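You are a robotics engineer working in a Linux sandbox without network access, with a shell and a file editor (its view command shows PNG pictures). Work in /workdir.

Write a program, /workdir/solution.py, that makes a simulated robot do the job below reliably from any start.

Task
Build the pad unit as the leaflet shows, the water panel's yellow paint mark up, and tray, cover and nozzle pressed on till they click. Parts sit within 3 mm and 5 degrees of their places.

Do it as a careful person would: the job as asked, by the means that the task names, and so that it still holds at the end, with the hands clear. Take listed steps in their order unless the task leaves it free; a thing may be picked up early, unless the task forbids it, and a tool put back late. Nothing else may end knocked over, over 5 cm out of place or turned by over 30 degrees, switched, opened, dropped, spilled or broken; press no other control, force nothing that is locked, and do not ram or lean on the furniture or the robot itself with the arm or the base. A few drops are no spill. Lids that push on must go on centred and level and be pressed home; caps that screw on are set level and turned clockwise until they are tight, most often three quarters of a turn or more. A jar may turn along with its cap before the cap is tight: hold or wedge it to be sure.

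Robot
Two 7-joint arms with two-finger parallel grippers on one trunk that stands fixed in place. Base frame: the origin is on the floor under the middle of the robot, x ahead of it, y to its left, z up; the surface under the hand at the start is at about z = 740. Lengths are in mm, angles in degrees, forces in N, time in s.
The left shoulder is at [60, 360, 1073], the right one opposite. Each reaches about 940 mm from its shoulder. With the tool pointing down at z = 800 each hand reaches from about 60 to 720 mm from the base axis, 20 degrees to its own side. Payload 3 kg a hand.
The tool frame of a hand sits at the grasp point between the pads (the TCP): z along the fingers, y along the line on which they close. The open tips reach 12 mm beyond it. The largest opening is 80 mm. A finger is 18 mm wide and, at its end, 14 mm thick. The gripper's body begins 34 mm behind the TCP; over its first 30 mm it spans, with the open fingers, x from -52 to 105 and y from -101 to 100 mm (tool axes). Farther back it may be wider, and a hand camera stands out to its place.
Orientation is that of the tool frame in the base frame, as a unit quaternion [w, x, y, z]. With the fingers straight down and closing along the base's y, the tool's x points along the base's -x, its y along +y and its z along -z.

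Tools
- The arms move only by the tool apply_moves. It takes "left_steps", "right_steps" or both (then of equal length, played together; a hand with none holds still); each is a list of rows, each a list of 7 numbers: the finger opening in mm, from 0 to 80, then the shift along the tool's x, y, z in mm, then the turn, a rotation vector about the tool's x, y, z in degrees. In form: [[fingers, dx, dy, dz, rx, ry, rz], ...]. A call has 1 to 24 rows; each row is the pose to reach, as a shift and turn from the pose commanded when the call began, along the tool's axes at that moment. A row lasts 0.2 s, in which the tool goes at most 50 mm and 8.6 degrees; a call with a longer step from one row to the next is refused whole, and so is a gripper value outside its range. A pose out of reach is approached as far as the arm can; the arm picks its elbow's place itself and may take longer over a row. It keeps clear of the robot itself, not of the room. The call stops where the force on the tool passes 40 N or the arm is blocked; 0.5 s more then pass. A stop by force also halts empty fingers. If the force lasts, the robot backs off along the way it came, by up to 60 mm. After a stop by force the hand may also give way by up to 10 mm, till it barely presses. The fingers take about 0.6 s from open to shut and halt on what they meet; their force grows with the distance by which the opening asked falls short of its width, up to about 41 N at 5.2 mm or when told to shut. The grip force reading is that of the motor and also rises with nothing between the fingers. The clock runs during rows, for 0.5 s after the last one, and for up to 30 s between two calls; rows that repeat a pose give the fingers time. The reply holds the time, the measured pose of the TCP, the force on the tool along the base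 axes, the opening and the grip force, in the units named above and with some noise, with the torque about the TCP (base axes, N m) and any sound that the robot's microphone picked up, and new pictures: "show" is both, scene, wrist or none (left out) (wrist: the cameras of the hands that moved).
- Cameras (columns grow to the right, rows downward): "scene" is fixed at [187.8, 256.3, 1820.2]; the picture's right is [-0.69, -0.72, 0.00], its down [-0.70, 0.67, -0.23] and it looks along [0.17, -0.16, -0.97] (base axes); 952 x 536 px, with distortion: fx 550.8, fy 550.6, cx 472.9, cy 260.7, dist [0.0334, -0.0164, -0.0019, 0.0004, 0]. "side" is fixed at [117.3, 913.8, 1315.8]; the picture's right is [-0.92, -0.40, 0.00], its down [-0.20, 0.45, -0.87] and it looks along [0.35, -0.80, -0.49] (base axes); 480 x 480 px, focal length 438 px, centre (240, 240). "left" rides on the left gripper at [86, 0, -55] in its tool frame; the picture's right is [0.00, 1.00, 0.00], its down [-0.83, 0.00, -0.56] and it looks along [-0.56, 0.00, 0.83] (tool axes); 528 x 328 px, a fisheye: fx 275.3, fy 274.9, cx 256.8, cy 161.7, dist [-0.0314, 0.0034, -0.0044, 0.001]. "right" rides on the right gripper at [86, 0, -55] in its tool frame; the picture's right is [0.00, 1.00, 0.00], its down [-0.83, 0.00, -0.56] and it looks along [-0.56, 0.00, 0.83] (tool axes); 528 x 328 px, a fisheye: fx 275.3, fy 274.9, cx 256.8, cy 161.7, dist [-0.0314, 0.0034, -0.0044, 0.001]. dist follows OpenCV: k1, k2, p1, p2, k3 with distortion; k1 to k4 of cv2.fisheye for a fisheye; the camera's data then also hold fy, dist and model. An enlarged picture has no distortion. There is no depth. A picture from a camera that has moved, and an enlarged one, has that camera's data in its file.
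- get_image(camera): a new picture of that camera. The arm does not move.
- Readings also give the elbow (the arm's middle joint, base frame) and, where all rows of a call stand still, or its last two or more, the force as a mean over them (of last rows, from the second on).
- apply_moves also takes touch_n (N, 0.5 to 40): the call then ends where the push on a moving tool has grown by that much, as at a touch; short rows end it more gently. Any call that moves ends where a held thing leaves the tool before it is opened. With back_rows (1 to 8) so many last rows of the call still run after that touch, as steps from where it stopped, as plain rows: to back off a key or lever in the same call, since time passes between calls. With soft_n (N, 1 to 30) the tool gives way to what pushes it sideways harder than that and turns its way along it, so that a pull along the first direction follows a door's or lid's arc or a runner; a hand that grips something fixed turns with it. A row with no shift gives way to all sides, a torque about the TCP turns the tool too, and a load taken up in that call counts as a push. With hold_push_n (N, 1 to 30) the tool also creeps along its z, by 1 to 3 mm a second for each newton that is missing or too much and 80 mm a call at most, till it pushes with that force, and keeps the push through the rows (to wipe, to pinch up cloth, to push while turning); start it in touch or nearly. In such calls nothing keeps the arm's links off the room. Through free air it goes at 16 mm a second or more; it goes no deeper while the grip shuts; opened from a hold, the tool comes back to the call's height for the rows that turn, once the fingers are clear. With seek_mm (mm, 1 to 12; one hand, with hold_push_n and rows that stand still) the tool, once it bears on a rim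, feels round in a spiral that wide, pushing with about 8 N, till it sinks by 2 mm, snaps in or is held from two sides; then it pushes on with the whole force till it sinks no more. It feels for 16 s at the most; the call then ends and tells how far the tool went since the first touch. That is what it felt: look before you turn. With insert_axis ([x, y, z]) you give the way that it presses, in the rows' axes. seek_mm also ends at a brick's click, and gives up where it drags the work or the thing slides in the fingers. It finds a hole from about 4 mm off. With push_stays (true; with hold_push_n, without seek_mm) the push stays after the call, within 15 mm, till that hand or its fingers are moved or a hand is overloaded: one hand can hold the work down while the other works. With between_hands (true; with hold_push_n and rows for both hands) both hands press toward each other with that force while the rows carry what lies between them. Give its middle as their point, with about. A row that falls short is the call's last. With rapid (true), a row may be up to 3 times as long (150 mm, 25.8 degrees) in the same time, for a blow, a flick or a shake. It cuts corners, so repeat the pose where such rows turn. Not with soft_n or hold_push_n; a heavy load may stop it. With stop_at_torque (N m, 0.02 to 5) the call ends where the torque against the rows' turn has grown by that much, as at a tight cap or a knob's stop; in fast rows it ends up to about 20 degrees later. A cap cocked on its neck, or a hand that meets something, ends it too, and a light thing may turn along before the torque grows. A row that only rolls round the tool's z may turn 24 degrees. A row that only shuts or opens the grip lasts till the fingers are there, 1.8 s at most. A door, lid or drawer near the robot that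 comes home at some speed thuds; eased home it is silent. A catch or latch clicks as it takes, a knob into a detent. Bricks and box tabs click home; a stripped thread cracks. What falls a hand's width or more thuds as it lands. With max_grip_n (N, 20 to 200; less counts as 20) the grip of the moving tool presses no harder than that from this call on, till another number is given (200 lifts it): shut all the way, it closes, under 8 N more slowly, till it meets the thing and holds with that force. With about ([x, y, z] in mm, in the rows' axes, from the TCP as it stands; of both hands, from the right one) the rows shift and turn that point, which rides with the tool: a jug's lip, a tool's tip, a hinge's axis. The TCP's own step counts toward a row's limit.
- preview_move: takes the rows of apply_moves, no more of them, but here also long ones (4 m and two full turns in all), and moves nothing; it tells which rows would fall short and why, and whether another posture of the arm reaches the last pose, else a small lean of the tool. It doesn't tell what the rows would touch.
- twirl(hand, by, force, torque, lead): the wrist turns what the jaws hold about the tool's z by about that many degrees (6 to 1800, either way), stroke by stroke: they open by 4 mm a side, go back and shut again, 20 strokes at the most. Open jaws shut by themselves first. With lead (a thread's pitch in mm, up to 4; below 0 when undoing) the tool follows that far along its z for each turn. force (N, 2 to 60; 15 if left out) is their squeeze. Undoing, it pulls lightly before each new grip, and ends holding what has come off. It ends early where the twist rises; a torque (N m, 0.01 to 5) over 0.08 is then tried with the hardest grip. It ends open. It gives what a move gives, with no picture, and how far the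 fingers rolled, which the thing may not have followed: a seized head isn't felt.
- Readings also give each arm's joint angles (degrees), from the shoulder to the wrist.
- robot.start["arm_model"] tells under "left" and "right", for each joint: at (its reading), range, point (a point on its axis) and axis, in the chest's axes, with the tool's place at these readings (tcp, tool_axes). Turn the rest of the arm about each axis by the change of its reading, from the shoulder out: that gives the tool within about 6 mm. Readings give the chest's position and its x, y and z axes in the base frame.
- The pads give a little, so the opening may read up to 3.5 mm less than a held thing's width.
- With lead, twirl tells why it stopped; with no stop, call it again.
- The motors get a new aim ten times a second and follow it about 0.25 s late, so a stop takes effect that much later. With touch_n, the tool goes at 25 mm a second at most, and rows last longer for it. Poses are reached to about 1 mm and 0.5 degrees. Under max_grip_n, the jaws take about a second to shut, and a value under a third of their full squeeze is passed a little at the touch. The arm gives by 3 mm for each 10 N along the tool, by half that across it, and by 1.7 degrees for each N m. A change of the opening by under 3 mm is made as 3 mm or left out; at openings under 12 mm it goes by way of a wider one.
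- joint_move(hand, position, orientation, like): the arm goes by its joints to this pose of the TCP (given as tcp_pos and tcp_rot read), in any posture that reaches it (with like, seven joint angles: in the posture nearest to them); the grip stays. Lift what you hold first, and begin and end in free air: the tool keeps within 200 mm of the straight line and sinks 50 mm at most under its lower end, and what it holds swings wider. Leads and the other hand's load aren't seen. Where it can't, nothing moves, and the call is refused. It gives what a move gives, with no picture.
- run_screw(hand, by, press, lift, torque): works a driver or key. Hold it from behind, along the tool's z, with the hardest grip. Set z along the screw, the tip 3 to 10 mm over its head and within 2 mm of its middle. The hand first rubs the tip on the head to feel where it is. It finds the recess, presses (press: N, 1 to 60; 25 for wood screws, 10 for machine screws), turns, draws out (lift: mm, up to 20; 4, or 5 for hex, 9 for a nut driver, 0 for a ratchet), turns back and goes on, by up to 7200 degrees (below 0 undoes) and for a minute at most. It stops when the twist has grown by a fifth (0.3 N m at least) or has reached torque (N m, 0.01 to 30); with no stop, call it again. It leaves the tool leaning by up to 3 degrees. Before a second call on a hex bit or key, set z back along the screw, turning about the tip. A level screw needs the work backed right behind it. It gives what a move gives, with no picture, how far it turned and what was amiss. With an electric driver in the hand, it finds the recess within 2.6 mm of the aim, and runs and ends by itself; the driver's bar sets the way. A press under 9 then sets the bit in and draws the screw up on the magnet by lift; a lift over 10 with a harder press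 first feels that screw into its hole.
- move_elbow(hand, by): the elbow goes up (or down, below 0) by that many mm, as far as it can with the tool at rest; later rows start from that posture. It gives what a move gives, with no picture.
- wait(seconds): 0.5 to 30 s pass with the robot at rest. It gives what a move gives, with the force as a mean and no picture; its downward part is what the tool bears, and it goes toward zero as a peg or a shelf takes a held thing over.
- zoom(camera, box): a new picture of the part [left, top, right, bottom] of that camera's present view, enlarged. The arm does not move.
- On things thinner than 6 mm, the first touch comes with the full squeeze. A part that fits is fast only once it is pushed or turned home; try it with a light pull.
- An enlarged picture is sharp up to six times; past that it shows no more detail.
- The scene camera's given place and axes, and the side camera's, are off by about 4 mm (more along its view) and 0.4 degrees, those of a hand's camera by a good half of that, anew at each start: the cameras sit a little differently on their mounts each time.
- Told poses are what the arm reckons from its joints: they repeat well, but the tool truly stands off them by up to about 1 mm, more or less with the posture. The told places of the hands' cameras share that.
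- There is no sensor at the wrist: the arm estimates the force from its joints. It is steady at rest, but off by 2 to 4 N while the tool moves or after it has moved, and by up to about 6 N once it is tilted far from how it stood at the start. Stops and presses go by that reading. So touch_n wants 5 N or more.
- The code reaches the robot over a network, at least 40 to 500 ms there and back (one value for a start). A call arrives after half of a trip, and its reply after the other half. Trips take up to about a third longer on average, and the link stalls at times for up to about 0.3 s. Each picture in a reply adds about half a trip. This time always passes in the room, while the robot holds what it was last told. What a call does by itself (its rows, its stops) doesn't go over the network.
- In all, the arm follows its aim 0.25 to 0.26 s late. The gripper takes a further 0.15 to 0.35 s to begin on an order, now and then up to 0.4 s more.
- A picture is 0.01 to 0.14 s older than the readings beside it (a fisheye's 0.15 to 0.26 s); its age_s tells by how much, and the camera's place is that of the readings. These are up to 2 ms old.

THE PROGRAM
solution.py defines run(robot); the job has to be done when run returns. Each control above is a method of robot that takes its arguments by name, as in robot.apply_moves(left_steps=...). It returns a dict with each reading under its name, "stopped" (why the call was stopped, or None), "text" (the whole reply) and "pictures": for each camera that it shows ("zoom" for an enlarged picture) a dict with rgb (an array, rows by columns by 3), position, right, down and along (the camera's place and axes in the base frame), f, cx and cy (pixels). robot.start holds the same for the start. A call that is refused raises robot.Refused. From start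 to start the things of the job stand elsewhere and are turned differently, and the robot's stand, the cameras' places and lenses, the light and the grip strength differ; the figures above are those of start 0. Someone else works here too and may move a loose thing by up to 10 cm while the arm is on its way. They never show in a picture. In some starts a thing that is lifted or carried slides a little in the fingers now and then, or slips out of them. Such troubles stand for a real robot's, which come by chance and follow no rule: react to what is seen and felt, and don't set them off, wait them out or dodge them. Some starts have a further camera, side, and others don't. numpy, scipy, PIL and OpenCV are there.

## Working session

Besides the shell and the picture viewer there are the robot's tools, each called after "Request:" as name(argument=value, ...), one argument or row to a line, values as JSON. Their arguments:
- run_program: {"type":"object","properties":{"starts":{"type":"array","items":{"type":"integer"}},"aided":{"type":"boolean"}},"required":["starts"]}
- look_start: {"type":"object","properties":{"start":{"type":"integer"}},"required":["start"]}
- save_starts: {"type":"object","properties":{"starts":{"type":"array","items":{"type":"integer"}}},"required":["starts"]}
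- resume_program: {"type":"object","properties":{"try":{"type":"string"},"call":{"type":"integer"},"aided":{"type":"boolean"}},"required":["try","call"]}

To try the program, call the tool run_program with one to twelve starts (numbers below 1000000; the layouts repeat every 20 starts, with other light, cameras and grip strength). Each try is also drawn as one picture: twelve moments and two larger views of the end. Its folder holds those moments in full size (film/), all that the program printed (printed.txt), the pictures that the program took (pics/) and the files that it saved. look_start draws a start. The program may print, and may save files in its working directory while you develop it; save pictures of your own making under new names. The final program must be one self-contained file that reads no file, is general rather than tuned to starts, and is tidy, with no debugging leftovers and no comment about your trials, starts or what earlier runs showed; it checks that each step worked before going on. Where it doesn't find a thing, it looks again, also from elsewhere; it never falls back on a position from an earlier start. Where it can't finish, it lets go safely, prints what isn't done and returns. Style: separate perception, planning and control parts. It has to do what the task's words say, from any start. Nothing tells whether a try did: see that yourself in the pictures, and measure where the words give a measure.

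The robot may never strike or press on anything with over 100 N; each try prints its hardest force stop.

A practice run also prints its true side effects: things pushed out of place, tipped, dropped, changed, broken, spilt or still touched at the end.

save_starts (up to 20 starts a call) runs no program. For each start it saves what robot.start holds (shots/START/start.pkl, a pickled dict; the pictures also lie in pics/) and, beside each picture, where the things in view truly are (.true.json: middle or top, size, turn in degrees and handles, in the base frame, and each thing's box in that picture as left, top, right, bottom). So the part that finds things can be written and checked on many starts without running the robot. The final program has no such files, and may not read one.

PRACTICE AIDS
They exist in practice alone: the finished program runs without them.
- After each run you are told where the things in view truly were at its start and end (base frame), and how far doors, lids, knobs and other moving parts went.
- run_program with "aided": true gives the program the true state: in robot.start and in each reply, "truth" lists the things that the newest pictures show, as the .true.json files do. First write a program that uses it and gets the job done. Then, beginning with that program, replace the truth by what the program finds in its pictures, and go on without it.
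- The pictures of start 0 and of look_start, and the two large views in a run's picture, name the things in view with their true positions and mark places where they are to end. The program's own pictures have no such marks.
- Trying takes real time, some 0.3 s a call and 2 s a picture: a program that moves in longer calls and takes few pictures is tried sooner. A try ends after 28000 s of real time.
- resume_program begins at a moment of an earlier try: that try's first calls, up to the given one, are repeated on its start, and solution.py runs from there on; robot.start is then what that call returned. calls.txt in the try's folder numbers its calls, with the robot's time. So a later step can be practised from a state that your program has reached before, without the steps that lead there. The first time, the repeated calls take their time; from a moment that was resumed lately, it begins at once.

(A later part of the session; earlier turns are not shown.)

```bash
cd /workdir && cat src/70_job.py
```

```text
# ==================================================================================================
# The job
# ==================================================================================================

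ATTEMPTS = 8          # at each part
AWKWARD = 11.0        # the cost of a plan from which on the part is first moved to a better place
TOUCH, PRESS = 8.0, 30.0
CAMERAS = (*SIDES, "scene")
MISHAPS = (Trouble, ValueError, LookupError)      # the last two come of a picture with too little in it


class Job:
    def __init__(self, robot):
        self.world = World()
        self.link = Link(robot, self.world)
        self.hands = [Hand(self.link, self.world, name) for name in SIDES]
        self.planner = Planner(self.world, self.hands)
        self.eyes = Eyes(self.link, self.world, self.hands)
        self.plan = None         # by which the part in hand was picked up
        self.source = None       # where it lay
        self.errand = False      # it was picked up only to be laid down another way
        self.failures = 0        # at putting it in with this grip
        self.corrections = 0     # how often it has been taken up again to set it better
        self.dropped = False

    @property
    def holder(self):
        return next((hand for hand in self.hands if hand.load), None)

    # ---- Moving about ----

    def go(self, hand, posture):
        """Takes an arm to a posture, by another route if the robot does not follow the first."""
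        snags = []
        while len(snags) < 3:
            snag = hand.follow(self.planner.route(hand, posture, snags))
            if snag is None:
                return
            snags.append(snag)
        raise Refusal(f"the {hand.name} arm did not get where it was sent")

    def travel(self, hand, tool, near=None):
        """Takes the hand through free air to a tool pose, in a posture near the given one."""
        q, margin = self.planner.postures(hand.arm, tool[None]) if near is None else hand.arm.solve(tool[None], near)
        if margin[0] < 0:
            raise Trouble(f"the {hand.name} hand cannot reach there")
        if apart(hand.pose, tool)[0] > 4 or np.abs(hand.joints - q[0]).max() > 30:
            self.go(hand, q[0])

    def travel_to_any(self, hand, postures):
        """Takes the hand to the first of these postures that it can get to. Tells whether it did."""
        for q in postures[:4]:
            with suppress(Refusal):
                self.go(hand, q)
                return True
        return False

    def withdraw(self, hand):
        target = self.planner.way_out(hand)
        if target is not None:
            hand.line(target)

    def park(self, hand):
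        self.travel(hand, shift(400, 540 * hand.side, 1200) @ DOWN)
        hand.set_fingers(80)

    def park_both(self):
        """Parks the hands, the one that is farther over on its own side first."""
        for hand in sorted(self.hands, key=lambda hand: -hand.side * hand.pose[1, 3]):
            self.park(hand)

    # ---- Finding the parts ----

    def lookouts(self):
        """Yields cameras that look at the board: the scene camera, then a hand's from place after place."""
        self.park_both()
        yield "scene"
        for x, y in ((-60, -200), (-60, 200), (60, -300), (60, 300), (-100, 0), (120, 0)):
            spot = apply(self.world.board if BASE in self.world else shift(500, 0, BOARD_TOP), (x, y, 0))
            hand = self.hands[int(spot[1] < 0)]
            self.park(self.planner.other(hand))
            views = self.planner.viewpoints(hand, spot, (330, 400, 480), (65, 85), lambda view: view[2, 2] * 20)
            if self.travel_to_any(hand, views):
                yield hand.name

    def get_ready(self):
        for hand in self.hands:
            hand.line(shift(z=max(0, 1150 - hand.aim[2, 3])) @ hand.aim, 0.5)
        self.park_both()
        for hand in self.hands:
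            self.eyes.calibrate(hand)
        if not any(map(self.eyes.find_base, self.lookouts())):
            raise Trouble("the base was not found")
        self.eyes.survey("scene", ORDER)
        self.eyes.register()
        self.eyes.look_behind_board()

    def search(self, wanted):
        """Looks for all loose parts, and goes on looking for those whose place is not known."""
        missing = [part for part in ORDER if part not in self.world.mounted]
        for camera in self.lookouts():
            self.eyes.survey(camera, missing)
            missing = [part for part in missing if part not in self.world]
            if not missing:
                break
        if wanted in missing:
            raise Trouble(f"the {wanted.name} was not found")

    # ---- Picking up and putting down ----

    def stays_put(self, hand, part, tolerance):
        """Looks at a part that the hand is about to grasp. Tells whether it is where it was, as far as can be seen."""
        before = self.world[part]
        if len(self.eyes.in_sight(hand.name, part)) < 8:
            log('out of sight')  #D
            return True
        if self.eyes.survey(hand.name, [part]):
            self.eyes.disbelieve(part)
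            raise Trouble(f"the {part.name} is no longer where it was")
        if len(self.planner.equal_turns(part)) > 8:
            self.world.local[part] = inv(self.world[BASE]) @ pose(self.world[part][:3, 3], before[:3, :3])
        corners = part.solids.corners
        moved = np.linalg.norm(apply(self.world[part], corners) - apply(before, corners), axis=1).max()
        log('moved by %.1f' % moved)  #D
        return moved < tolerance

    def approach(self, hand, tool, opening):
        hand.set_fingers(opening)
        hand.line(tool @ shift(z=-45))
        if hand.feel([tool], TOUCH) and hand.feel([tool], 1.5 * TOUCH):
            raise Trouble("the fingers met something on the way to a part")

    def get_to(self, part, plan):
        """Brings the open fingers to a part. Leaves it, and tells so, if it has been moved meanwhile."""
        hand = plan.hand
        stance, opening = plan.grasp.stance(True)
        self.planner.tried.append(self.world[part] @ stance)
        self.park(self.planner.other(hand))
        hand.set_fingers(80)
        self.travel(hand, self.world[part] @ stance @ shift(z=-BACK_OFF), plan.pick)
        if not self.stays_put(hand, part, 8):
            return False
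        self.approach(hand, self.world[part] @ stance, opening)
        if not self.stays_put(hand, part, 4):
            self.withdraw(hand)
            return False
        hand.line(self.world[part] @ stance)
        return True

    def lay_hold(self, part, plan):
        """Grips a part. Tells whether it was still there."""
        if not self.get_to(part, plan):
            return False
        self.plan, self.failures, self.dropped, self.errand = plan, 0, False, False
        plan.hand.grip(part, plan.grasp)
        return True

    def pick(self, part, plan, errand=False):
        """Picks a part up from the board. Tells whether it was still there to be picked."""
        hand = plan.hand
        if not self.lay_hold(part, plan):
            return False
        self.source, self.errand = self.world[part], errand
        hand.line(shift(z=10) @ hand.aim)
        hand.line(hand.aim @ shift(z=10 - BACK_OFF))
        self.eyes.inspect([hand.name], part, hand.grasp.slip, hand.pose)
        return True

    def let_go(self, hand):
        hand.release()
        hand.line(hand.aim @ shift(z=-BACK_OFF))

    def put_down(self, hand, place, near=None):
        part = hand.load
        self.travel(hand, shift(z=SET_DOWN) @ place @ inv(hand.held), near)
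        self.eyes.inspect([hand.name], part, hand.grasp.slip, hand.pose)
        hand.line(shift(z=12) @ place @ inv(hand.held))
        hand.feel([shift(z=-20) @ hand.aim], 6, 2)
        self.let_go(hand)
        self.world.suppose(part, place, flat(2, 2) + REST_ERROR)

    def pass_on(self, hand, plan):
        """Lets the other hand take the load."""
        part = hand.load
        dev_plan('second', part, plan)  #D
        if not plan:
            raise Trouble(f"the {part.name} cannot be handed over")
        plan.hand.set_fingers(80)
        self.travel(plan.hand, self.world[part] @ plan.grasp.tool @ shift(z=-BACK_OFF), plan.pick)
        self.watch(hand)
        self.approach(plan.hand, self.world[part] @ plan.grasp.tool, plan.grasp.opening)
        plan.hand.grip(part, plan.grasp)
        self.let_go(hand)

    def find_anew(self, part):
        self.world.forget(part)
        self.search(part)

    def make_room(self, part):
        """Slides a part that cannot be got at to where it has more room."""
        plan = part.rim and self.planner.slide(part)
        dev_plan('slide', part, plan or None)  #D
        if not plan:
            self.eyes.disbelieve(part)
            raise Trouble(f"there is no room to grasp the {part.name}")
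        hand = plan.hand
        if self.get_to(part, plan):
            if hand.feel([shift(z=-45) @ hand.aim], TOUCH, 2):
                path = [between(pose(), plan.target, share) @ hand.aim for share in np.linspace(0, 1, MAX_ROWS) ** 1.5]
                hand.play(path, hold_push_n=0.75 * TOUCH, touch_n=3 * TOUCH)
            hand.line(shift(z=BACK_OFF) @ hand.aim)
            self.find_anew(part)

    def tip_upright(self, part, plan):
        """Tips a part that lies on its side back upright."""
        if self.get_to(part, plan):
            plan.hand.feel([step @ plan.hand.aim for step in righting(part, self.world[part])[1]], 1.5 * TOUCH)
            plan.hand.line(shift(z=BACK_OFF) @ plan.hand.aim)
            self.find_anew(part)

    def turn_over(self, part, plan):
        """Passes a part that lies upside down from one hand to the other, and sets it down upright."""
        places = self.planner.free_places(part)
        if self.pick(part, plan, errand=True):
            hand, helper = plan.hand, self.planner.other(plan.hand)
            place, posture = self.planner.meeting(hand)
            self.travel(hand, place @ inv(hand.held), posture)
            onward = self.planner.transfer(part, part.grasps, [helper], places, SET_DOWN)
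            self.pass_on(hand, onward)
            self.source = onward.target
            self.park(hand)
            self.put_down(helper, onward.target, onward.place)
            self.find_anew(part)

    def set_upright(self, part):
        """Does the next thing toward setting a fallen part upright."""
        plan = self.planner.handling(part, self.world[part])
        dev_plan('upright', part, plan)  #D
        if not plan:
            self.make_room(part)
        elif self.world[part][2, 2] < 0:
            self.turn_over(part, plan)
        else:
            self.tip_upright(part, plan)

    def take(self, part):
        """Picks a part up in a grasp that serves to mount it, after moving it to a better place if need be."""
        moves = 0
        for _ in range(7):
            if part.rim and not part.lies_as_usual(self.world[part]):
                self.set_upright(part)
                continue
            plan, aside = self.planner.transfer(part, part.grasps, self.hands, *self.planner.seats(part)), None
            dev_plan('plan', part, plan)  #D
            if part.spare_grasps and (not plan or (plan.cost > AWKWARD and not moves)):
                places = self.planner.free_places(part)
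                aside = self.planner.transfer(part, part.spare_grasps, self.hands, places, SET_DOWN)
                dev_plan('aside', part, aside)  #D
            if aside and (not plan or aside.cost < plan.cost - 1):
                if self.pick(part, aside, errand=True):
                    self.put_down(aside.hand, aside.target, aside.place)
                    self.stays_put(aside.hand, part, 0)
                    moves += 1
            elif not plan:
                self.make_room(part)
            elif self.pick(part, plan):
                return
        raise Trouble(f"the {part.name} could not be picked up")

    # ---- Mounting ----

    def holding(self, hand, height, deviation=pose()):
        """The tool's pose that holds the load at this height over its seat."""
        part = hand.load
        seat = (between(*self.world.places(part), 0.5) if hand.grasp.second
                else nearest_turn(part, self.world.seat(part), self.plan.target))
        return shift(z=height) @ seat @ deviation @ inv(hand.held)

    def post_watch(self, hand, height):
        """Takes the other hand to where its camera best shows how the load, at this height, stands to the unit."""
        part, helper = hand.load, self.planner.other(hand)
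        now = self.world.feet_offsets(part)[:, 2].mean()
        down = shift(z=-min(now, 200))
        swept = hand.solids().at(down) + hand.solids().at(shift(*-BACK_OFF * hand.pose[:3, 2]) @ down)
        mouth = apply(self.world.seat(part), (0, 0, part.depth + part.foot[2]))
        doubt = self.eyes.judge_of_views(hand, helper, now - height)
        helper.set_fingers(80)
        views = self.planner.viewpoints(helper, mouth, np.array([150, 210, 290]) + 0.7 * part.foot[1], (8, 28, 48, 65),
                                        lambda view: 12 * doubt(view), swept)
        self.travel_to_any(helper, views)

    def watch(self, hand):
        """Looks at how the load stands to the unit."""
        if not self.eyes.inspect(CAMERAS, hand.load, hand.grasp.slip, hand.pose):
            raise Trouble(f"the {hand.load.name} cannot be seen in the {hand.name} hand")
        dev_state(self, hand.load)  #D

    def line_up(self, hand, height):
        """Lowers the load to this height over its seat, and sees to it that it is in line there."""
        for _ in range(3):
            now = max(self.world.feet_offsets(hand.load)[:, 2].mean(), height)
            if hand.feel([self.holding(hand, now), self.holding(hand, height)], TOUCH):
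                raise Trouble(f"the {hand.load.name} met something on its way down")
            self.watch(hand)
            if np.less(apart(hand.aim, self.holding(hand, height)), (2, 1)).all():
                return
        raise Trouble(f"the {hand.load.name} could not be lined up")

    def thread(self, hand):
        """Enters a load that is held by one end, and sees to it that both ends have gone in."""
        part = hand.load
        path = [self.holding(hand, part.depth, step) for step in threading(part, hand.grasp)]
        if hand.feel(path, TOUCH):
            raise Trouble(f"the {part.name} met something as it went in")
        self.watch(hand)
        if self.world.feet_offsets(part)[:, 2].max() > part.depth - 7:
            raise Trouble(f"an end of the {part.name} has not gone in")

    def hand_over(self, hand):
        """Lets the other hand take the load, which stands in the unit, by its upper edge."""
        part, helper = hand.load, self.planner.other(hand)
        self.line_up(hand, HAND_OVER)
        plan = self.planner.reach(part, self.world[part], part.second_grasps, [helper], shift(z=-HAND_OVER))
        self.pass_on(hand, plan)

    def is_down(self, part):
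        """Tells whether a part is on its seat, or so near it that it only needs pressing home."""
        limit = min(12 if part.clicks else 7, part.depth - 3)
        return self.link.clicked or self.world.feet_offsets(part)[:, 2].max() < limit

    def lower(self, hand):
        """Lowers the load onto its seat, and presses it home if it is to click."""
        part = hand.load
        now = self.world.feet_offsets(part)[:, 2].mean()
        self.link.clicked = False
        hand.feel([self.holding(hand, now)] * 2 + [self.holding(hand, -9)], TOUCH, 2)
        log('down', np.round(self.world.feet_offsets(part).mean(0), 1), self.link.clicked, hand._reading('wrist_force'))  #D
        if part.clicks and not self.link.clicked and self.is_down(part):
            hand.feel([shift(z=-30) @ hand.aim], PRESS, 1.26)
            log('press', np.round(self.world.feet_offsets(part).mean(0), 1), self.link.clicked, hand._reading('wrist_force'))  #D
        if not self.link.clicked:
            self.watch(hand)
        if not self.is_down(part):
            raise Trouble(f"the {part.name} has not gone down to its seat")

    def insert(self):
        """Takes the part in hand into the unit and lets go of it there."""
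        hand = self.holder
        part = hand.load
        if not hand.grasp.second:
            self.travel(hand, self.holding(hand, part.depth + HOVER), self.plan.place)
            self.eyes.inspect([hand.name], part, hand.grasp.slip, hand.pose)
            self.post_watch(hand, part.depth + 5)
            self.watch(hand)
            self.line_up(hand, part.depth + 5)
            if abs(hand.grasp.tool[1, 3]) > 100:
                self.thread(hand)
            elif part.depth > 30:
                self.line_up(hand, part.depth - 15)
            if part.second_grasps:
                self.hand_over(hand)
                hand = self.holder
        if hand.grasp.second:
            self.post_watch(hand, 15)
            self.watch(hand)
            self.line_up(hand, 15)
        self.lower(hand)
        self.let_go(hand)

    def look_over(self, part):
        """Looks at a part that has been left in the unit, if need be from elsewhere. Tells whether it is there."""
        needed, motion = (GOOD_SUPPORT, spread((4, 4, 10), 3)) if self.dropped else (LEAST_SUPPORT, spread(1.2, 0.5))
        for hand in (None, *self.hands):
            if hand:
                self.park(self.planner.other(hand))
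                middle = part.solids.at(self.world[part]).middle[:3, 3]
                views = self.planner.viewpoints(hand, middle, (250, 350), (28, 48, 65), lambda view: 5 * view[2, 2])
                self.travel_to_any(hand, views)
            if self.eyes.inspect(CAMERAS, part, motion, self.world[part]) >= needed or self.link.clicked:
                return True
        return False

    def gauge_panel(self):
        """Looks at the panel from straight above its middle, since from there its ragged ends mislead alike."""
        seat = self.world.seat(PANEL)
        top = apply(seat, (0, 0, -PANEL.foot[2]))
        for hand in sorted(self.hands, key=lambda hand: np.linalg.norm(hand.pose[:3, 3] - top)):
            self.park(self.planner.other(hand))
            hand.set_fingers(80)
            views = self.planner.viewpoints(hand, top, (230,), (89,), lambda view: 8 * abs(view[:3, 0] @ seat[:3, 0]))
            if self.travel_to_any(hand, views) and self.eyes.gauge_panel(hand.name):
                return

    def sits_well(self, part):
        if part is PANEL and self.is_down(part):
            self.gauge_panel()
        log('miss', part.name, '%.1f' % self.world.miss(part))  #D
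        return self.is_down(part) and self.world.miss(part) < part.tolerance + 0.5 * self.corrections

    def press_home(self, part):
        """Presses on a part with the fingertips."""
        plan = self.planner.reach(part, self.world[part], part.pushes, self.hands)
        dev_plan('push', part, plan)  #D
        if plan:
            hand, tool = plan.hand, self.world[part] @ plan.grasp.tool
            self.park(self.planner.other(hand))
            self.travel(hand, tool @ shift(z=-BACK_OFF), plan.pick)
            hand.set_fingers(plan.grasp.opening)
            hand.line(shift(z=15) @ tool)
            hand.feel([shift(z=-25) @ tool], PRESS + 5, 1.1)
            log('pushed', np.round(twist(inv(tool) @ hand.pose), 1), self.link.clicked, hand._reading('wrist_force'))  #D
            hand.line(shift(z=BACK_OFF / 2) @ tool)

    def take_again(self, part):
        """Lays hold of a part that stands in the unit."""
        self.corrections += 1
        plan = self.planner.reach(part, self.world[part], part.second_grasps or part.grasps, self.hands)
        dev_plan('again', part, plan)  #D
        if plan:
            self.lay_hold(part, replace(plan, target=self.world[part], place=plan.pick))

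    def mount(self, part):
        """Does what is still to be done for a part to sit in its place."""
        if not self.holder and not self.world.over_seat(part):
            self.search(part)
            self.take(part)
        if self.holder:
            self.insert()
        if not self.look_over(part):
            self.world.forget(part)
            raise Trouble(f"the {part.name} is not in the unit")
        dev_state(self, part, 'FINAL', self.link.clicked)  #D
        if part.clicks and not self.link.clicked and self.is_down(part):
            self.press_home(part)
        if not (self.link.clicked if part.clicks else self.sits_well(part)):
            self.take_again(part)
            raise Trouble(f"the {part.name} did not {'click' if part.clicks else 'sit well'}")
        self.world.note_mounted(part)

    # ---- Getting over trouble ----

    def get_clear(self):
        """Takes the hands away from what they are near, and a load out of the unit."""
        if self.holder and self.link.clicked and self.world.over_seat(self.holder.load):
            self.let_go(self.holder)
        holder = self.holder
        for hand in self.hands:
            if hand is not holder:
                self.withdraw(hand)
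        if holder and self.world.over_seat(holder.load):
            with suppress(Refusal):
                self.park(self.planner.other(holder))
            height = 25 if holder.grasp.second else holder.load.depth + HOVER
            rise = height - self.world.feet_offsets(holder.load)[:, 2].min()
            holder.line(shift(z=max(0, rise)) @ holder.aim, 0.15)
        elif holder:
            self.withdraw(holder)

    def put_back(self):
        """Sets down what a hand holds: where it came from, or in the unit if it already stands there."""
        hand = self.holder
        if hand and hand.grasp.second:
            hand.feel([shift(z=-2 * HAND_OVER) @ hand.aim], TOUCH, 2)
            self.let_go(hand)
        elif hand:
            self.park(self.planner.other(hand))
            self.put_down(hand, self.source)

    def recover(self, trouble):
        self.get_clear()
        if isinstance(trouble, Slip) and not self.holder:
            self.dropped = True
            self.park_both()
            if self.world.over_seat(trouble.part):
                self.world.suppose(trouble.part, self.world.nearest_seat(trouble.part), looseness(trouble.part))
            else:
                self.world.forget(trouble.part)
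        self.failures += 1
        if self.failures >= 3 or self.errand:
            self.put_back()

    def persist(self, step, *arguments):
        """Does a step, and after any trouble gets the hands clear and does it again."""
        trouble = None
        for _ in range(ATTEMPTS):
            try:
                if trouble:
                    self.recover(trouble)
                return step(*arguments)
            except MISHAPS as new_trouble:
                if not isinstance(new_trouble, Trouble): traceback.print_exc(file=LOG)  #D
                trouble = new_trouble
                print(f"Trouble: {trouble}.")
                log('TROUBLE', trouble)  #D
        raise trouble

    def run(self):
        try:
            self.persist(self.get_ready)
            for part in ORDER:
                self.corrections, self.link.clicked = 0, False
                self.persist(self.mount, part)
        except MISHAPS:
            print("Not mounted:", ", ".join(part.name for part in ORDER if part not in self.world.mounted))
            for step in (self.get_clear, self.put_back):
                with suppress(*MISHAPS):
                    step()
        else:
            print("The pad unit is built.")
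        with suppress(*MISHAPS):
            self.persist(self.park_both)


def run(robot):
    Job(robot).run()
```

```bash
cd /workdir && ls shots | head -3; ls shots/0/pics 2>/dev/null; python - <<'E'
import json,glob
f=sorted(glob.glob('shots/*/pics/*scene*.true.json'))[0]
d=json.load(open(f))
for t in (d if isinstance(d,list) else d.get('things',d)):
    s=json.dumps(t)
    if 'nozzle' in s or 'strainer' in s or 'cover' in s: print(s[:700])
E
python - <<'E'
from PIL import Image
import json
names=[586,591,592,595,596,603,604,605]
ims=[]
for n in names:
    im=Image.open(f'/workdir/runs/041_start124/pics/{n}_zoom.png').convert('RGB'); print(n, im.size)
    im.thumbnail((480,400)); ims.append(im)
W=Image.new('RGB',(480*4,800))
for i,im in enumerate(ims): W.paste(im,((i%4)*480,(i//4)*400))
W.save('/workdir/v/n124.png')
E
```

```text
0
1
10
000_left.json
000_left.png
000_left.true.json
000_right.json
000_right.png
000_right.true.json
000_scene.json
000_scene.png
000_scene.true.json
000_side.json
000_side.png
000_side.true.json
{"name": "drain strainer", "centre": [353.0, -117.0, 764.0], "size": [38.0, 38.0, 24.0], "yaw": -45.0, "tilt": 0, "foot_top_z": [752.0, 776.0], "box": [536, 187, 556, 208]}
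{"name": "splash cover", "centre": [455.0, 407.0, 765.0], "size": [254.0, 46.0, 27.0], "yaw": 0.0, "tilt": 0, "foot_top_z": [752.0, 779.0], "box": [262, 301, 356, 390]}
{"name": "feed nozzle", "centre": [475.0, -163.0, 762.0], "size": [23.0, 20.0, 46.0], "yaw": -156.0, "tilt": 90, "foot_top_z": [752.0, 772.0], "box": [513, 132, 527, 154]}
586 (528, 528)
591 (528, 528)
592 (528, 528)
595 (528, 528)
596 (528, 528)
603 (528, 528)
604 (528, 528)
605 (952, 537)
```

View /workdir/v/n124.png

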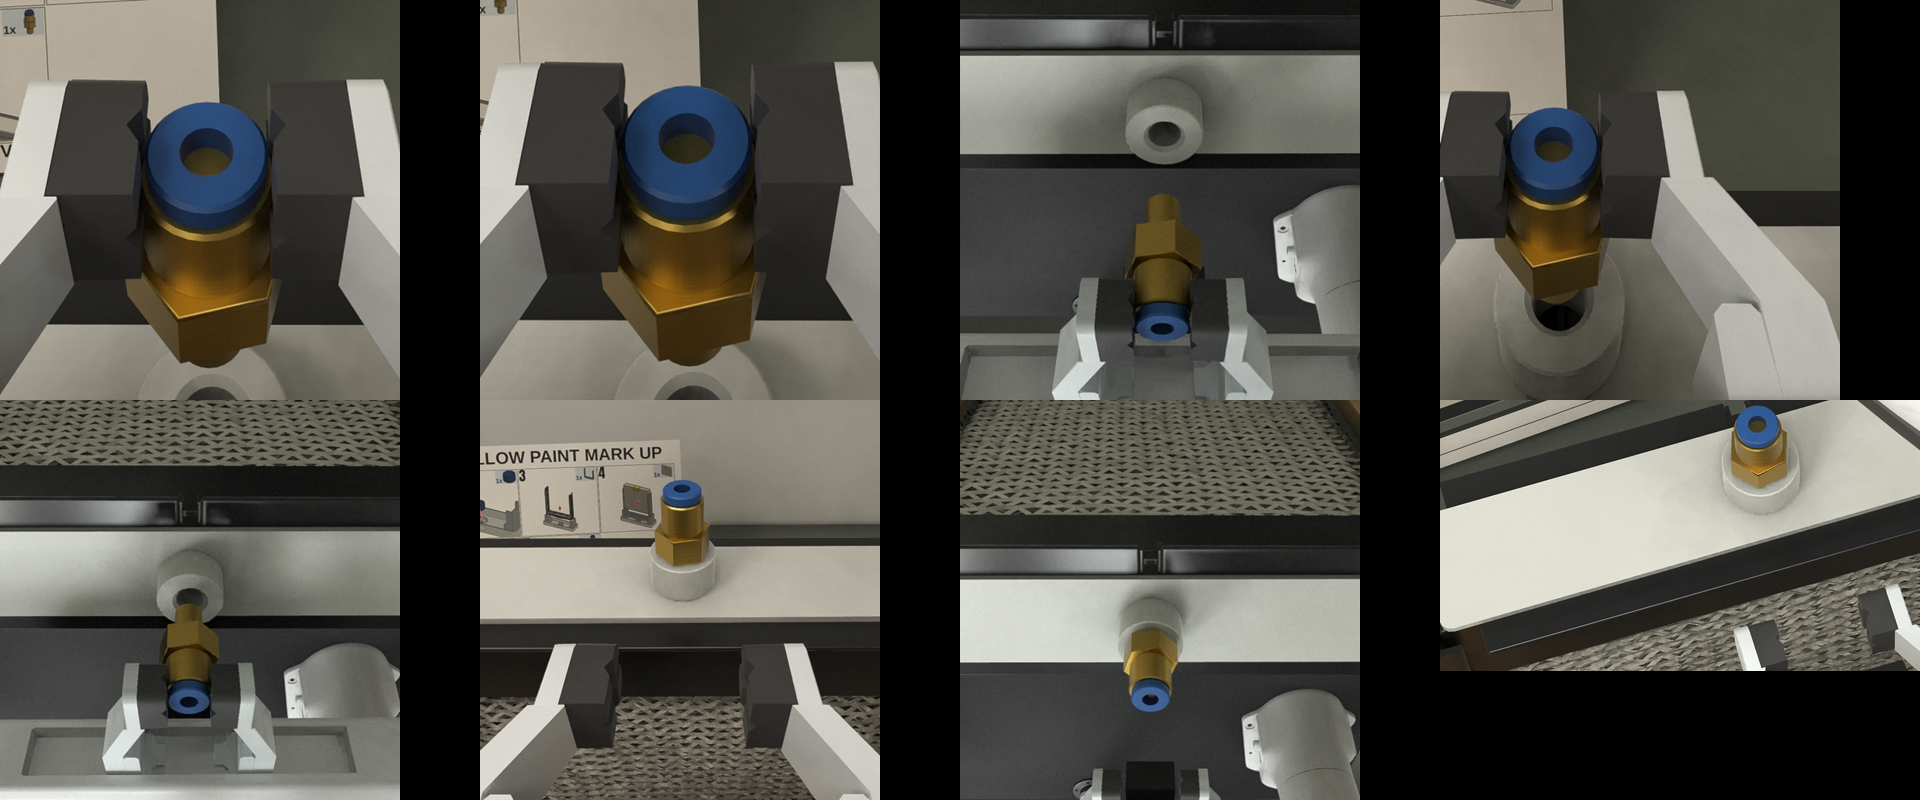

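```bash
cd /workdir && cat dev/devtail.py | head -120; grep -h 'FINAL' runs/03[0-9]_start*/log.txt | grep nozzle | cut -c1-200 | tail -70
```

```text
import pickle, time, traceback
np.set_printoptions(suppress=True, linewidth=200, precision=2)
DEV={'calls':[],'fits':[],'n':0,'t':0,'truth':{}}
LOG=open('log.txt','w')
def log(*a): print('%3d %5.0f'%(DEV['n'],DEV['t']),*a,flush=True,file=LOG)
NAMES={'drain strainer':STRAINER,'short pad frame':FRAME,'small water panel':PANEL,'black water tray':TRAY,'splash cover':COVER,'feed nozzle':NOZZLE,'drain base':BASE}
def dev_call(link,name,args,reply):
    DEV['n']+=1; DEV['t']=link.readings.get('time',0)
    if name=='zoom':
        reply['pictures']['zoom']['n']=DEV['n']
        for t in reply.get('truth',[]):
            if t['name'] in NAMES: DEV['truth'][NAMES[t['name']]]=(DEV['n'],t)
    if name not in('zoom','wait'):
        DEV['calls'].append((DEV['n'],name,args,{k:v for k,v in reply.items() if k not in('pictures','text','truth')}))
        extra=[l for l in reply['text'].split('\n') if not l.startswith(('time','left_','right_','chest','left joints','right joints','stops so far')) and 'as much as was asked' not in l]
        if extra: log('TEXT',[l[:300] for l in extra])
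_pi=Picture.__init__
def _init(self,data,*a): _pi(self,data,*a); self.n=data.get('n')
Picture.__init__=_init
def dev_name(k): return getattr(k,'name',k)
def dev_world(W): return dict(local={dev_name(k):v for k,v in W.local.items()},carrier={dev_name(k):dev_name(v) for k,v in W.carrier.items()},slot={dev_name(k):v for k,v in W.slot.items() if k in W or dev_name(k)!='pads'},covariance=W.covariance.astype(np.float32),mounted=[p.name for p in W.mounted])
CENTRE={BASE:52,STRAINER:12,FRAME:134.8,PANEL:0,TRAY:-25.5,COVER:-14.5,NOZZLE:7}
def dev_truth(W,part):
    if part not in DEV['truth'] or DEV['n']-DEV['truth'][part][0]>8: return ''
    t=DEV['truth'][part][1]; return ' T-B%s y%s t%s'%(np.round(np.array(t['centre'])-apply(W[part],[0,0,CENTRE[part]]),1),t['yaw'],t['tilt'])
def dev_fit(eyes,tag,W,pictures,parts,result,motion=None,frame=None):
    if tag=='follow':
        tag+=' '+','.join('%.2f:%.0f'%(r.support[parts[0]],r.evidence)+'*'*(r is result) for r in DEV['follow'])
        if not result: result=DEV.get('rejected') or DEV['follow'][-1]; tag+=' NONE'
    DEV['rejected']=None
    trial=result.world; support={p:result.support.get(p,0) for p in parts}
    DEV['fits'].append(dict(tag=tag,motion=motion,frame=frame,pics=[(p.n,p.camera,p.screens.poses.astype(np.float32),p.screens.half) for p in pictures],parts=[p.name for p in parts],prior=dev_world(W),post=dev_world(trial),support={p.name:v for p,v in support.items()},widths={h.name:h.width for h in eyes.hands}))
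    log('#%d'%(len(DEV['fits'])-1),tag,''.join(p.camera[0] for p in pictures),'; '.join('%s %.2f d%.1f/%.1f%s'%(p.name,support[p],*apart(W[p],trial[p]),dev_truth(trial,p)) for p in parts))
def dev_plan(tag,part,plan): log(tag,part.name,plan and (plan.hand.name,'%.1f'%plan.cost,np.round(twist(plan.grasp.tool)),plan.grasp.opening,np.round(plan.pick),None if plan.target is None else np.round(plan.target[:3,3])))
def dev_state(job,part,*more):
    W=job.world; log('  >',*more,part.name,'off',np.round(twist(inv(W.nearest_seat(part))@W[part]),1),'doubt',W.doubt(part,SUPPORT[part],apply(W[part],part.feet)),
        *[('slid',np.round(twist(h.held@h.grasp.tool),1)) for h in job.hands if h.load is part])
_run=run
def run(robot):
    t=time.process_time()
    try: _run(robot)
    except Exception as e: traceback.print_exc(file=LOG); print('EXC',repr(e))
    log('cpu',time.process_time()-t)
    if 'truth' in robot.start:
        T={t['name']:t for t in robot.get_image(camera='scene').get('truth',[])}
        b=np.array((T.get('drain base') or DEV['truth'].get(BASE,(0,dict(centre=[0,0,0])))[1])['centre'])
        log('END base',b,*['%s %s'%(NAMES[k].name,np.array(t['centre'])-b) for k,t in T.items() if k in NAMES and NAMES[k] is not BASE])
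    pickle.dump(dict(calls=DEV['calls'],fits=DEV['fits'],start={k:v for k,v in robot.start.items() if k!='pictures'}),open('dev.pkl','wb'))
469   627   > FINAL True nozzle off [-0.4  0.3 -1.2  0.4  0.7 -0.1] doubt [0.27 0.24 0.19]
489   687   > FINAL True nozzle off [-0.4  0.1 -1.4  0.   0.8 -0.1] doubt [0.2  0.26 0.17]
405   531   > FINAL True nozzle off [-0.4 -0.7 -1.2  0.6  1.   0.1] doubt [0.31 0.25 0.21]
457   710   > FINAL True nozzle off [-0.5  0.1 -1.3  0.4  0.7  0.1] doubt [0.24 0.24 0.19]
475   616   > FINAL True nozzle off [-0.5 -0.2 -1.3  0.2  1.1 -0.3] doubt [0.21 0.27 0.17]
402   543   > FINAL True nozzle off [-0.7 -0.1 -1.8 -0.4  0.7 -0.3] doubt [0.21 0.25 0.22]
534   753   > FINAL True nozzle off [-0.6 -0.  -1.4  0.3  1.  -0.3] doubt [0.26 0.22 0.18]
451   546   > FINAL True nozzle off [-0.3  0.  -1.3  0.2  0.9  0.2] doubt [0.24 0.25 0.19]
492   703   > FINAL True nozzle off [-0.6  0.1 -1.6  0.5  0.9  0.1] doubt [0.26 0.22 0.18]
468   582   > FINAL True nozzle off [-0.3  1.2 -1.1 -0.4  0.5 -0. ] doubt [0.26 0.32 0.18]
442   690   > FINAL True nozzle off [-1.2  0.4 -1.6  0.3  1.   0.1] doubt [0.3  0.27 0.21]
516   678   > FINAL True nozzle off [-0.4  0.2 -1.3  0.3  0.5  0.2] doubt [0.25 0.25 0.18]
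449   608   > FINAL True nozzle off [-0.6 -0.1 -1.6  0.4  0.8  0.1] doubt [0.26 0.22 0.19]
453   726   > FINAL True nozzle off [-0.5 -0.  -1.4 -0.2  0.7 -0.2] doubt [0.21 0.28 0.17]
600   909   > FINAL True nozzle off [-0.5 -0.1 -1.3  0.3  0.7  0.2] doubt [0.25 0.23 0.19]
402   526   > FINAL True nozzle off [-0.5 -0.2 -1.3 -0.2  0.9 -0.2] doubt [0.3  0.26 0.19]
490   642   > FINAL True nozzle off [-0.6  0.  -1.4 -0.4  0.9 -0.1] doubt [0.29 0.28 0.19]
474   575   > FINAL True nozzle off [-0.8  0.1 -1.5 -0.4  1.2 -0.1] doubt [0.3  0.27 0.2 ]
470   808   > FINAL True nozzle off [-0.3  0.  -1.3  0.   0.6 -0.1] doubt [0.2  0.29 0.17]
515   661   > FINAL True nozzle off [-0.5 -0.  -1.4 -0.3  0.7  0.2] doubt [0.29 0.27 0.19]
609   938   > FINAL True nozzle off [-0.6 -0.5 -1.3 -0.1  0.7 -0.1] doubt [0.28 0.28 0.19]
415   634   > FINAL True nozzle off [-0.4  0.5 -1.3 -0.5  0.9  0.1] doubt [0.37 0.31 0.2 ]
478   594   > FINAL True nozzle off [-0.7  0.  -1.3 -0.1  0.9  0.1] doubt [0.29 0.27 0.19]
482   612   > FINAL True nozzle off [-0.4 -0.1 -1.4  0.1  0.8 -0.1] doubt [0.23 0.25 0.19]
423   637   > FINAL True nozzle off [-0.9 -0.1 -1.9  0.2  1.   0.1] doubt [0.27 0.23 0.2 ]
455   672   > FINAL True nozzle off [-0.9  0.2 -1.4  0.4  1.   0.4] doubt [0.3  0.27 0.2 ]
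455   571   > FINAL True nozzle off [-0.1  0.4 -1.2  0.2  0.4 -0.4] doubt [0.21 0.24 0.21]
535   721   > FINAL True nozzle off [-0.7  0.2 -1.5  0.2  0.9  0.3] doubt [0.28 0.24 0.19]
546   678   > FINAL True nozzle off [-0.6 -0.2 -1.5  0.5  1.   0.2] doubt [0.29 0.26 0.19]
519   658   > FINAL True nozzle off [-0.4  0.1 -1.5  0.3  0.8  0.1] doubt [0.22 0.21 0.19]
551   781   > FINAL True nozzle off [-0.5 -0.  -1.2 -0.3  0.9  0.1] doubt [0.26 0.27 0.17]
517   623   > FINAL True nozzle off [-0.5 -0.1 -1.3  0.   0.9  0.2] doubt [0.23 0.25 0.18]
512   778   > FINAL True nozzle off [-0.8 -0.6 -1.3  0.1  1.5  0.1] doubt [0.3  0.27 0.21]
532   662   > FINAL True nozzle off [-0.5 -0.5 -1.2 -0.8  0.7  0.9] doubt [0.25 0.3  0.14]
418   554   > FINAL True nozzle off [-0.6  0.  -1.4  0.2  0.7 -0.2] doubt [0.31 0.24 0.19]
590   716   > FINAL True nozzle off [-0.2  0.  -1.2  0.1  0.4 -0.2] doubt [0.31 0.25 0.19]
565   861   > FINAL True nozzle off [-0.7 -0.1 -1.3  0.   0.8  0.2] doubt [0.31 0.24 0.18]
473   647   > FINAL True nozzle off [-0.3  0.3 -1.2  0.2  0.2 -0.7] doubt [0.24 0.27 0.14]
491   597   > FINAL True nozzle off [-0.7  0.5 -1.4 -0.2  0.6  0.1] doubt [0.36 0.29 0.21]
496   639   > FINAL True nozzle off [-0.4 -0.1 -1.2  0.1  0.6  0.4] doubt [0.29 0.28 0.17]
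505   655   > FINAL True nozzle off [-1.1  0.1 -4.  -0.2  0.2 -0.4] doubt [0.29 0.26 0.25]
501   784   > FINAL True nozzle off [-1.   0.2 -1.4  0.2  1.4 -0.3] doubt [0.28 0.28 0.19]
464   719   > FINAL True nozzle off [-0.3  0.3 -1.2  0.2  0.1  0.1] doubt [0.28 0.27 0.17]
459   570   > FINAL True nozzle off [-0.6  0.2 -1.3  0.1  0.5 -0. ] doubt [0.36 0.29 0.2 ]
434   606   > FINAL True nozzle off [-0.4  0.  -1.2 -0.1  0.  -0.2] doubt [0.28 0.25 0.16]
448   655   > FINAL True nozzle off [-0.8  0.2 -1.6  0.4  0.7  0. ] doubt [0.25 0.23 0.19]
594   781   > FINAL True nozzle off [-0.3 -0.3 -1.2  0.8  0.7 -0.2] doubt [0.32 0.28 0.2 ]
558   887   > FINAL True nozzle off [-0.4 -0.1 -1.4  0.5  0.7  0.3] doubt [0.27 0.24 0.2 ]
426   510   > FINAL True nozzle off [-0.8 -0.2 -1.5 -0.3  0.9 -0.1] doubt [0.26 0.23 0.18]
518   704   > FINAL True nozzle off [-0.7 -0.1 -1.4 -0.2  0.8 -0. ] doubt [0.29 0.26 0.19]
500   617   > FINAL True nozzle off [-0.6  0.1 -1.5 -0.4  1.1  0.1] doubt [0.29 0.27 0.19]
443   714   > FINAL True nozzle off [-0.4 -0.1 -1.3 -0.1  0.7  0. ] doubt [0.26 0.27 0.18]
429   698   > FINAL True nozzle off [-0.6  0.1 -1.5 -0.1  0.8  0.2] doubt [0.33 0.23 0.19]
426   531   > FINAL True nozzle off [-0.3  0.4 -1.1 -0.6  0.9 -0.4] doubt [0.38 0.31 0.21]
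438   602   > FINAL True nozzle off [-0.7  0.4 -1.8  0.1  0.4  0.2] doubt [0.24 0.23 0.21]
263   757   > FINAL True nozzle off [-0.4  0.2 -1.3 -0.4  0.9 -0.1] doubt [0.2  0.26 0.17]
235   916   > FINAL True nozzle off [-0.7 -0.4 -1.4  0.   1.5 -0.2] doubt [0.33 0.28 0.19]
445   658   > FINAL True nozzle off [-0.3 -0.5 -1.2  0.5  0.7  0.2] doubt [0.27 0.28 0.2 ]
492   585   > FINAL True nozzle off [-0.7 -0.  -1.6  0.7  1.2  0.2] doubt [0.3  0.27 0.2 ]
443   767   > FINAL True nozzle off [-0.3 -0.  -4.3  0.5  0.2  0. ] doubt [0.28 0.38 0.31]
542   833   > FINAL True nozzle off [-0.7  0.2 -1.5  0.5  1.1 -0. ] doubt [0.25 0.24 0.2 ]
426   533   > FINAL True nozzle off [-0.3 -0.2 -1.2  0.5  0.5  0.3] doubt [0.25 0.25 0.2 ]
476   579   > FINAL True nozzle off [-0.6 -0.  -1.6  0.2  0.8 -0. ] doubt [0.25 0.22 0.19]
436   650   > FINAL True nozzle off [-0.5  0.2 -1.3 -0.2  0.7 -0.3] doubt [0.21 0.27 0.17]
471   598   > FINAL True nozzle off [-0.9  0.2 -1.8  0.4  1.  -0.1] doubt [0.28 0.23 0.2 ]
476   596   > FINAL True nozzle off [-0.7 -0.1 -1.6  0.2  0.9 -0.2] doubt [0.26 0.24 0.2 ]
438   704   > FINAL True nozzle off [-0.5  0.1 -1.3 -0.2  0.8 -0.3] doubt [0.22 0.27 0.17]
471   718   > FINAL True nozzle off [-0.3 -0.  -1.1  0.2  0.5  0.3] doubt [0.25 0.24 0.19]
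525   878   > FINAL True nozzle off [-0.5 -0.  -1.3  0.3  1.  -0.1] doubt [0.25 0.24 0.19]
455  1054   > FINAL True nozzle off [-0.5  0.  -1.2 -0.4  0.9 -0.4] doubt [0.2  0.27 0.17]
```

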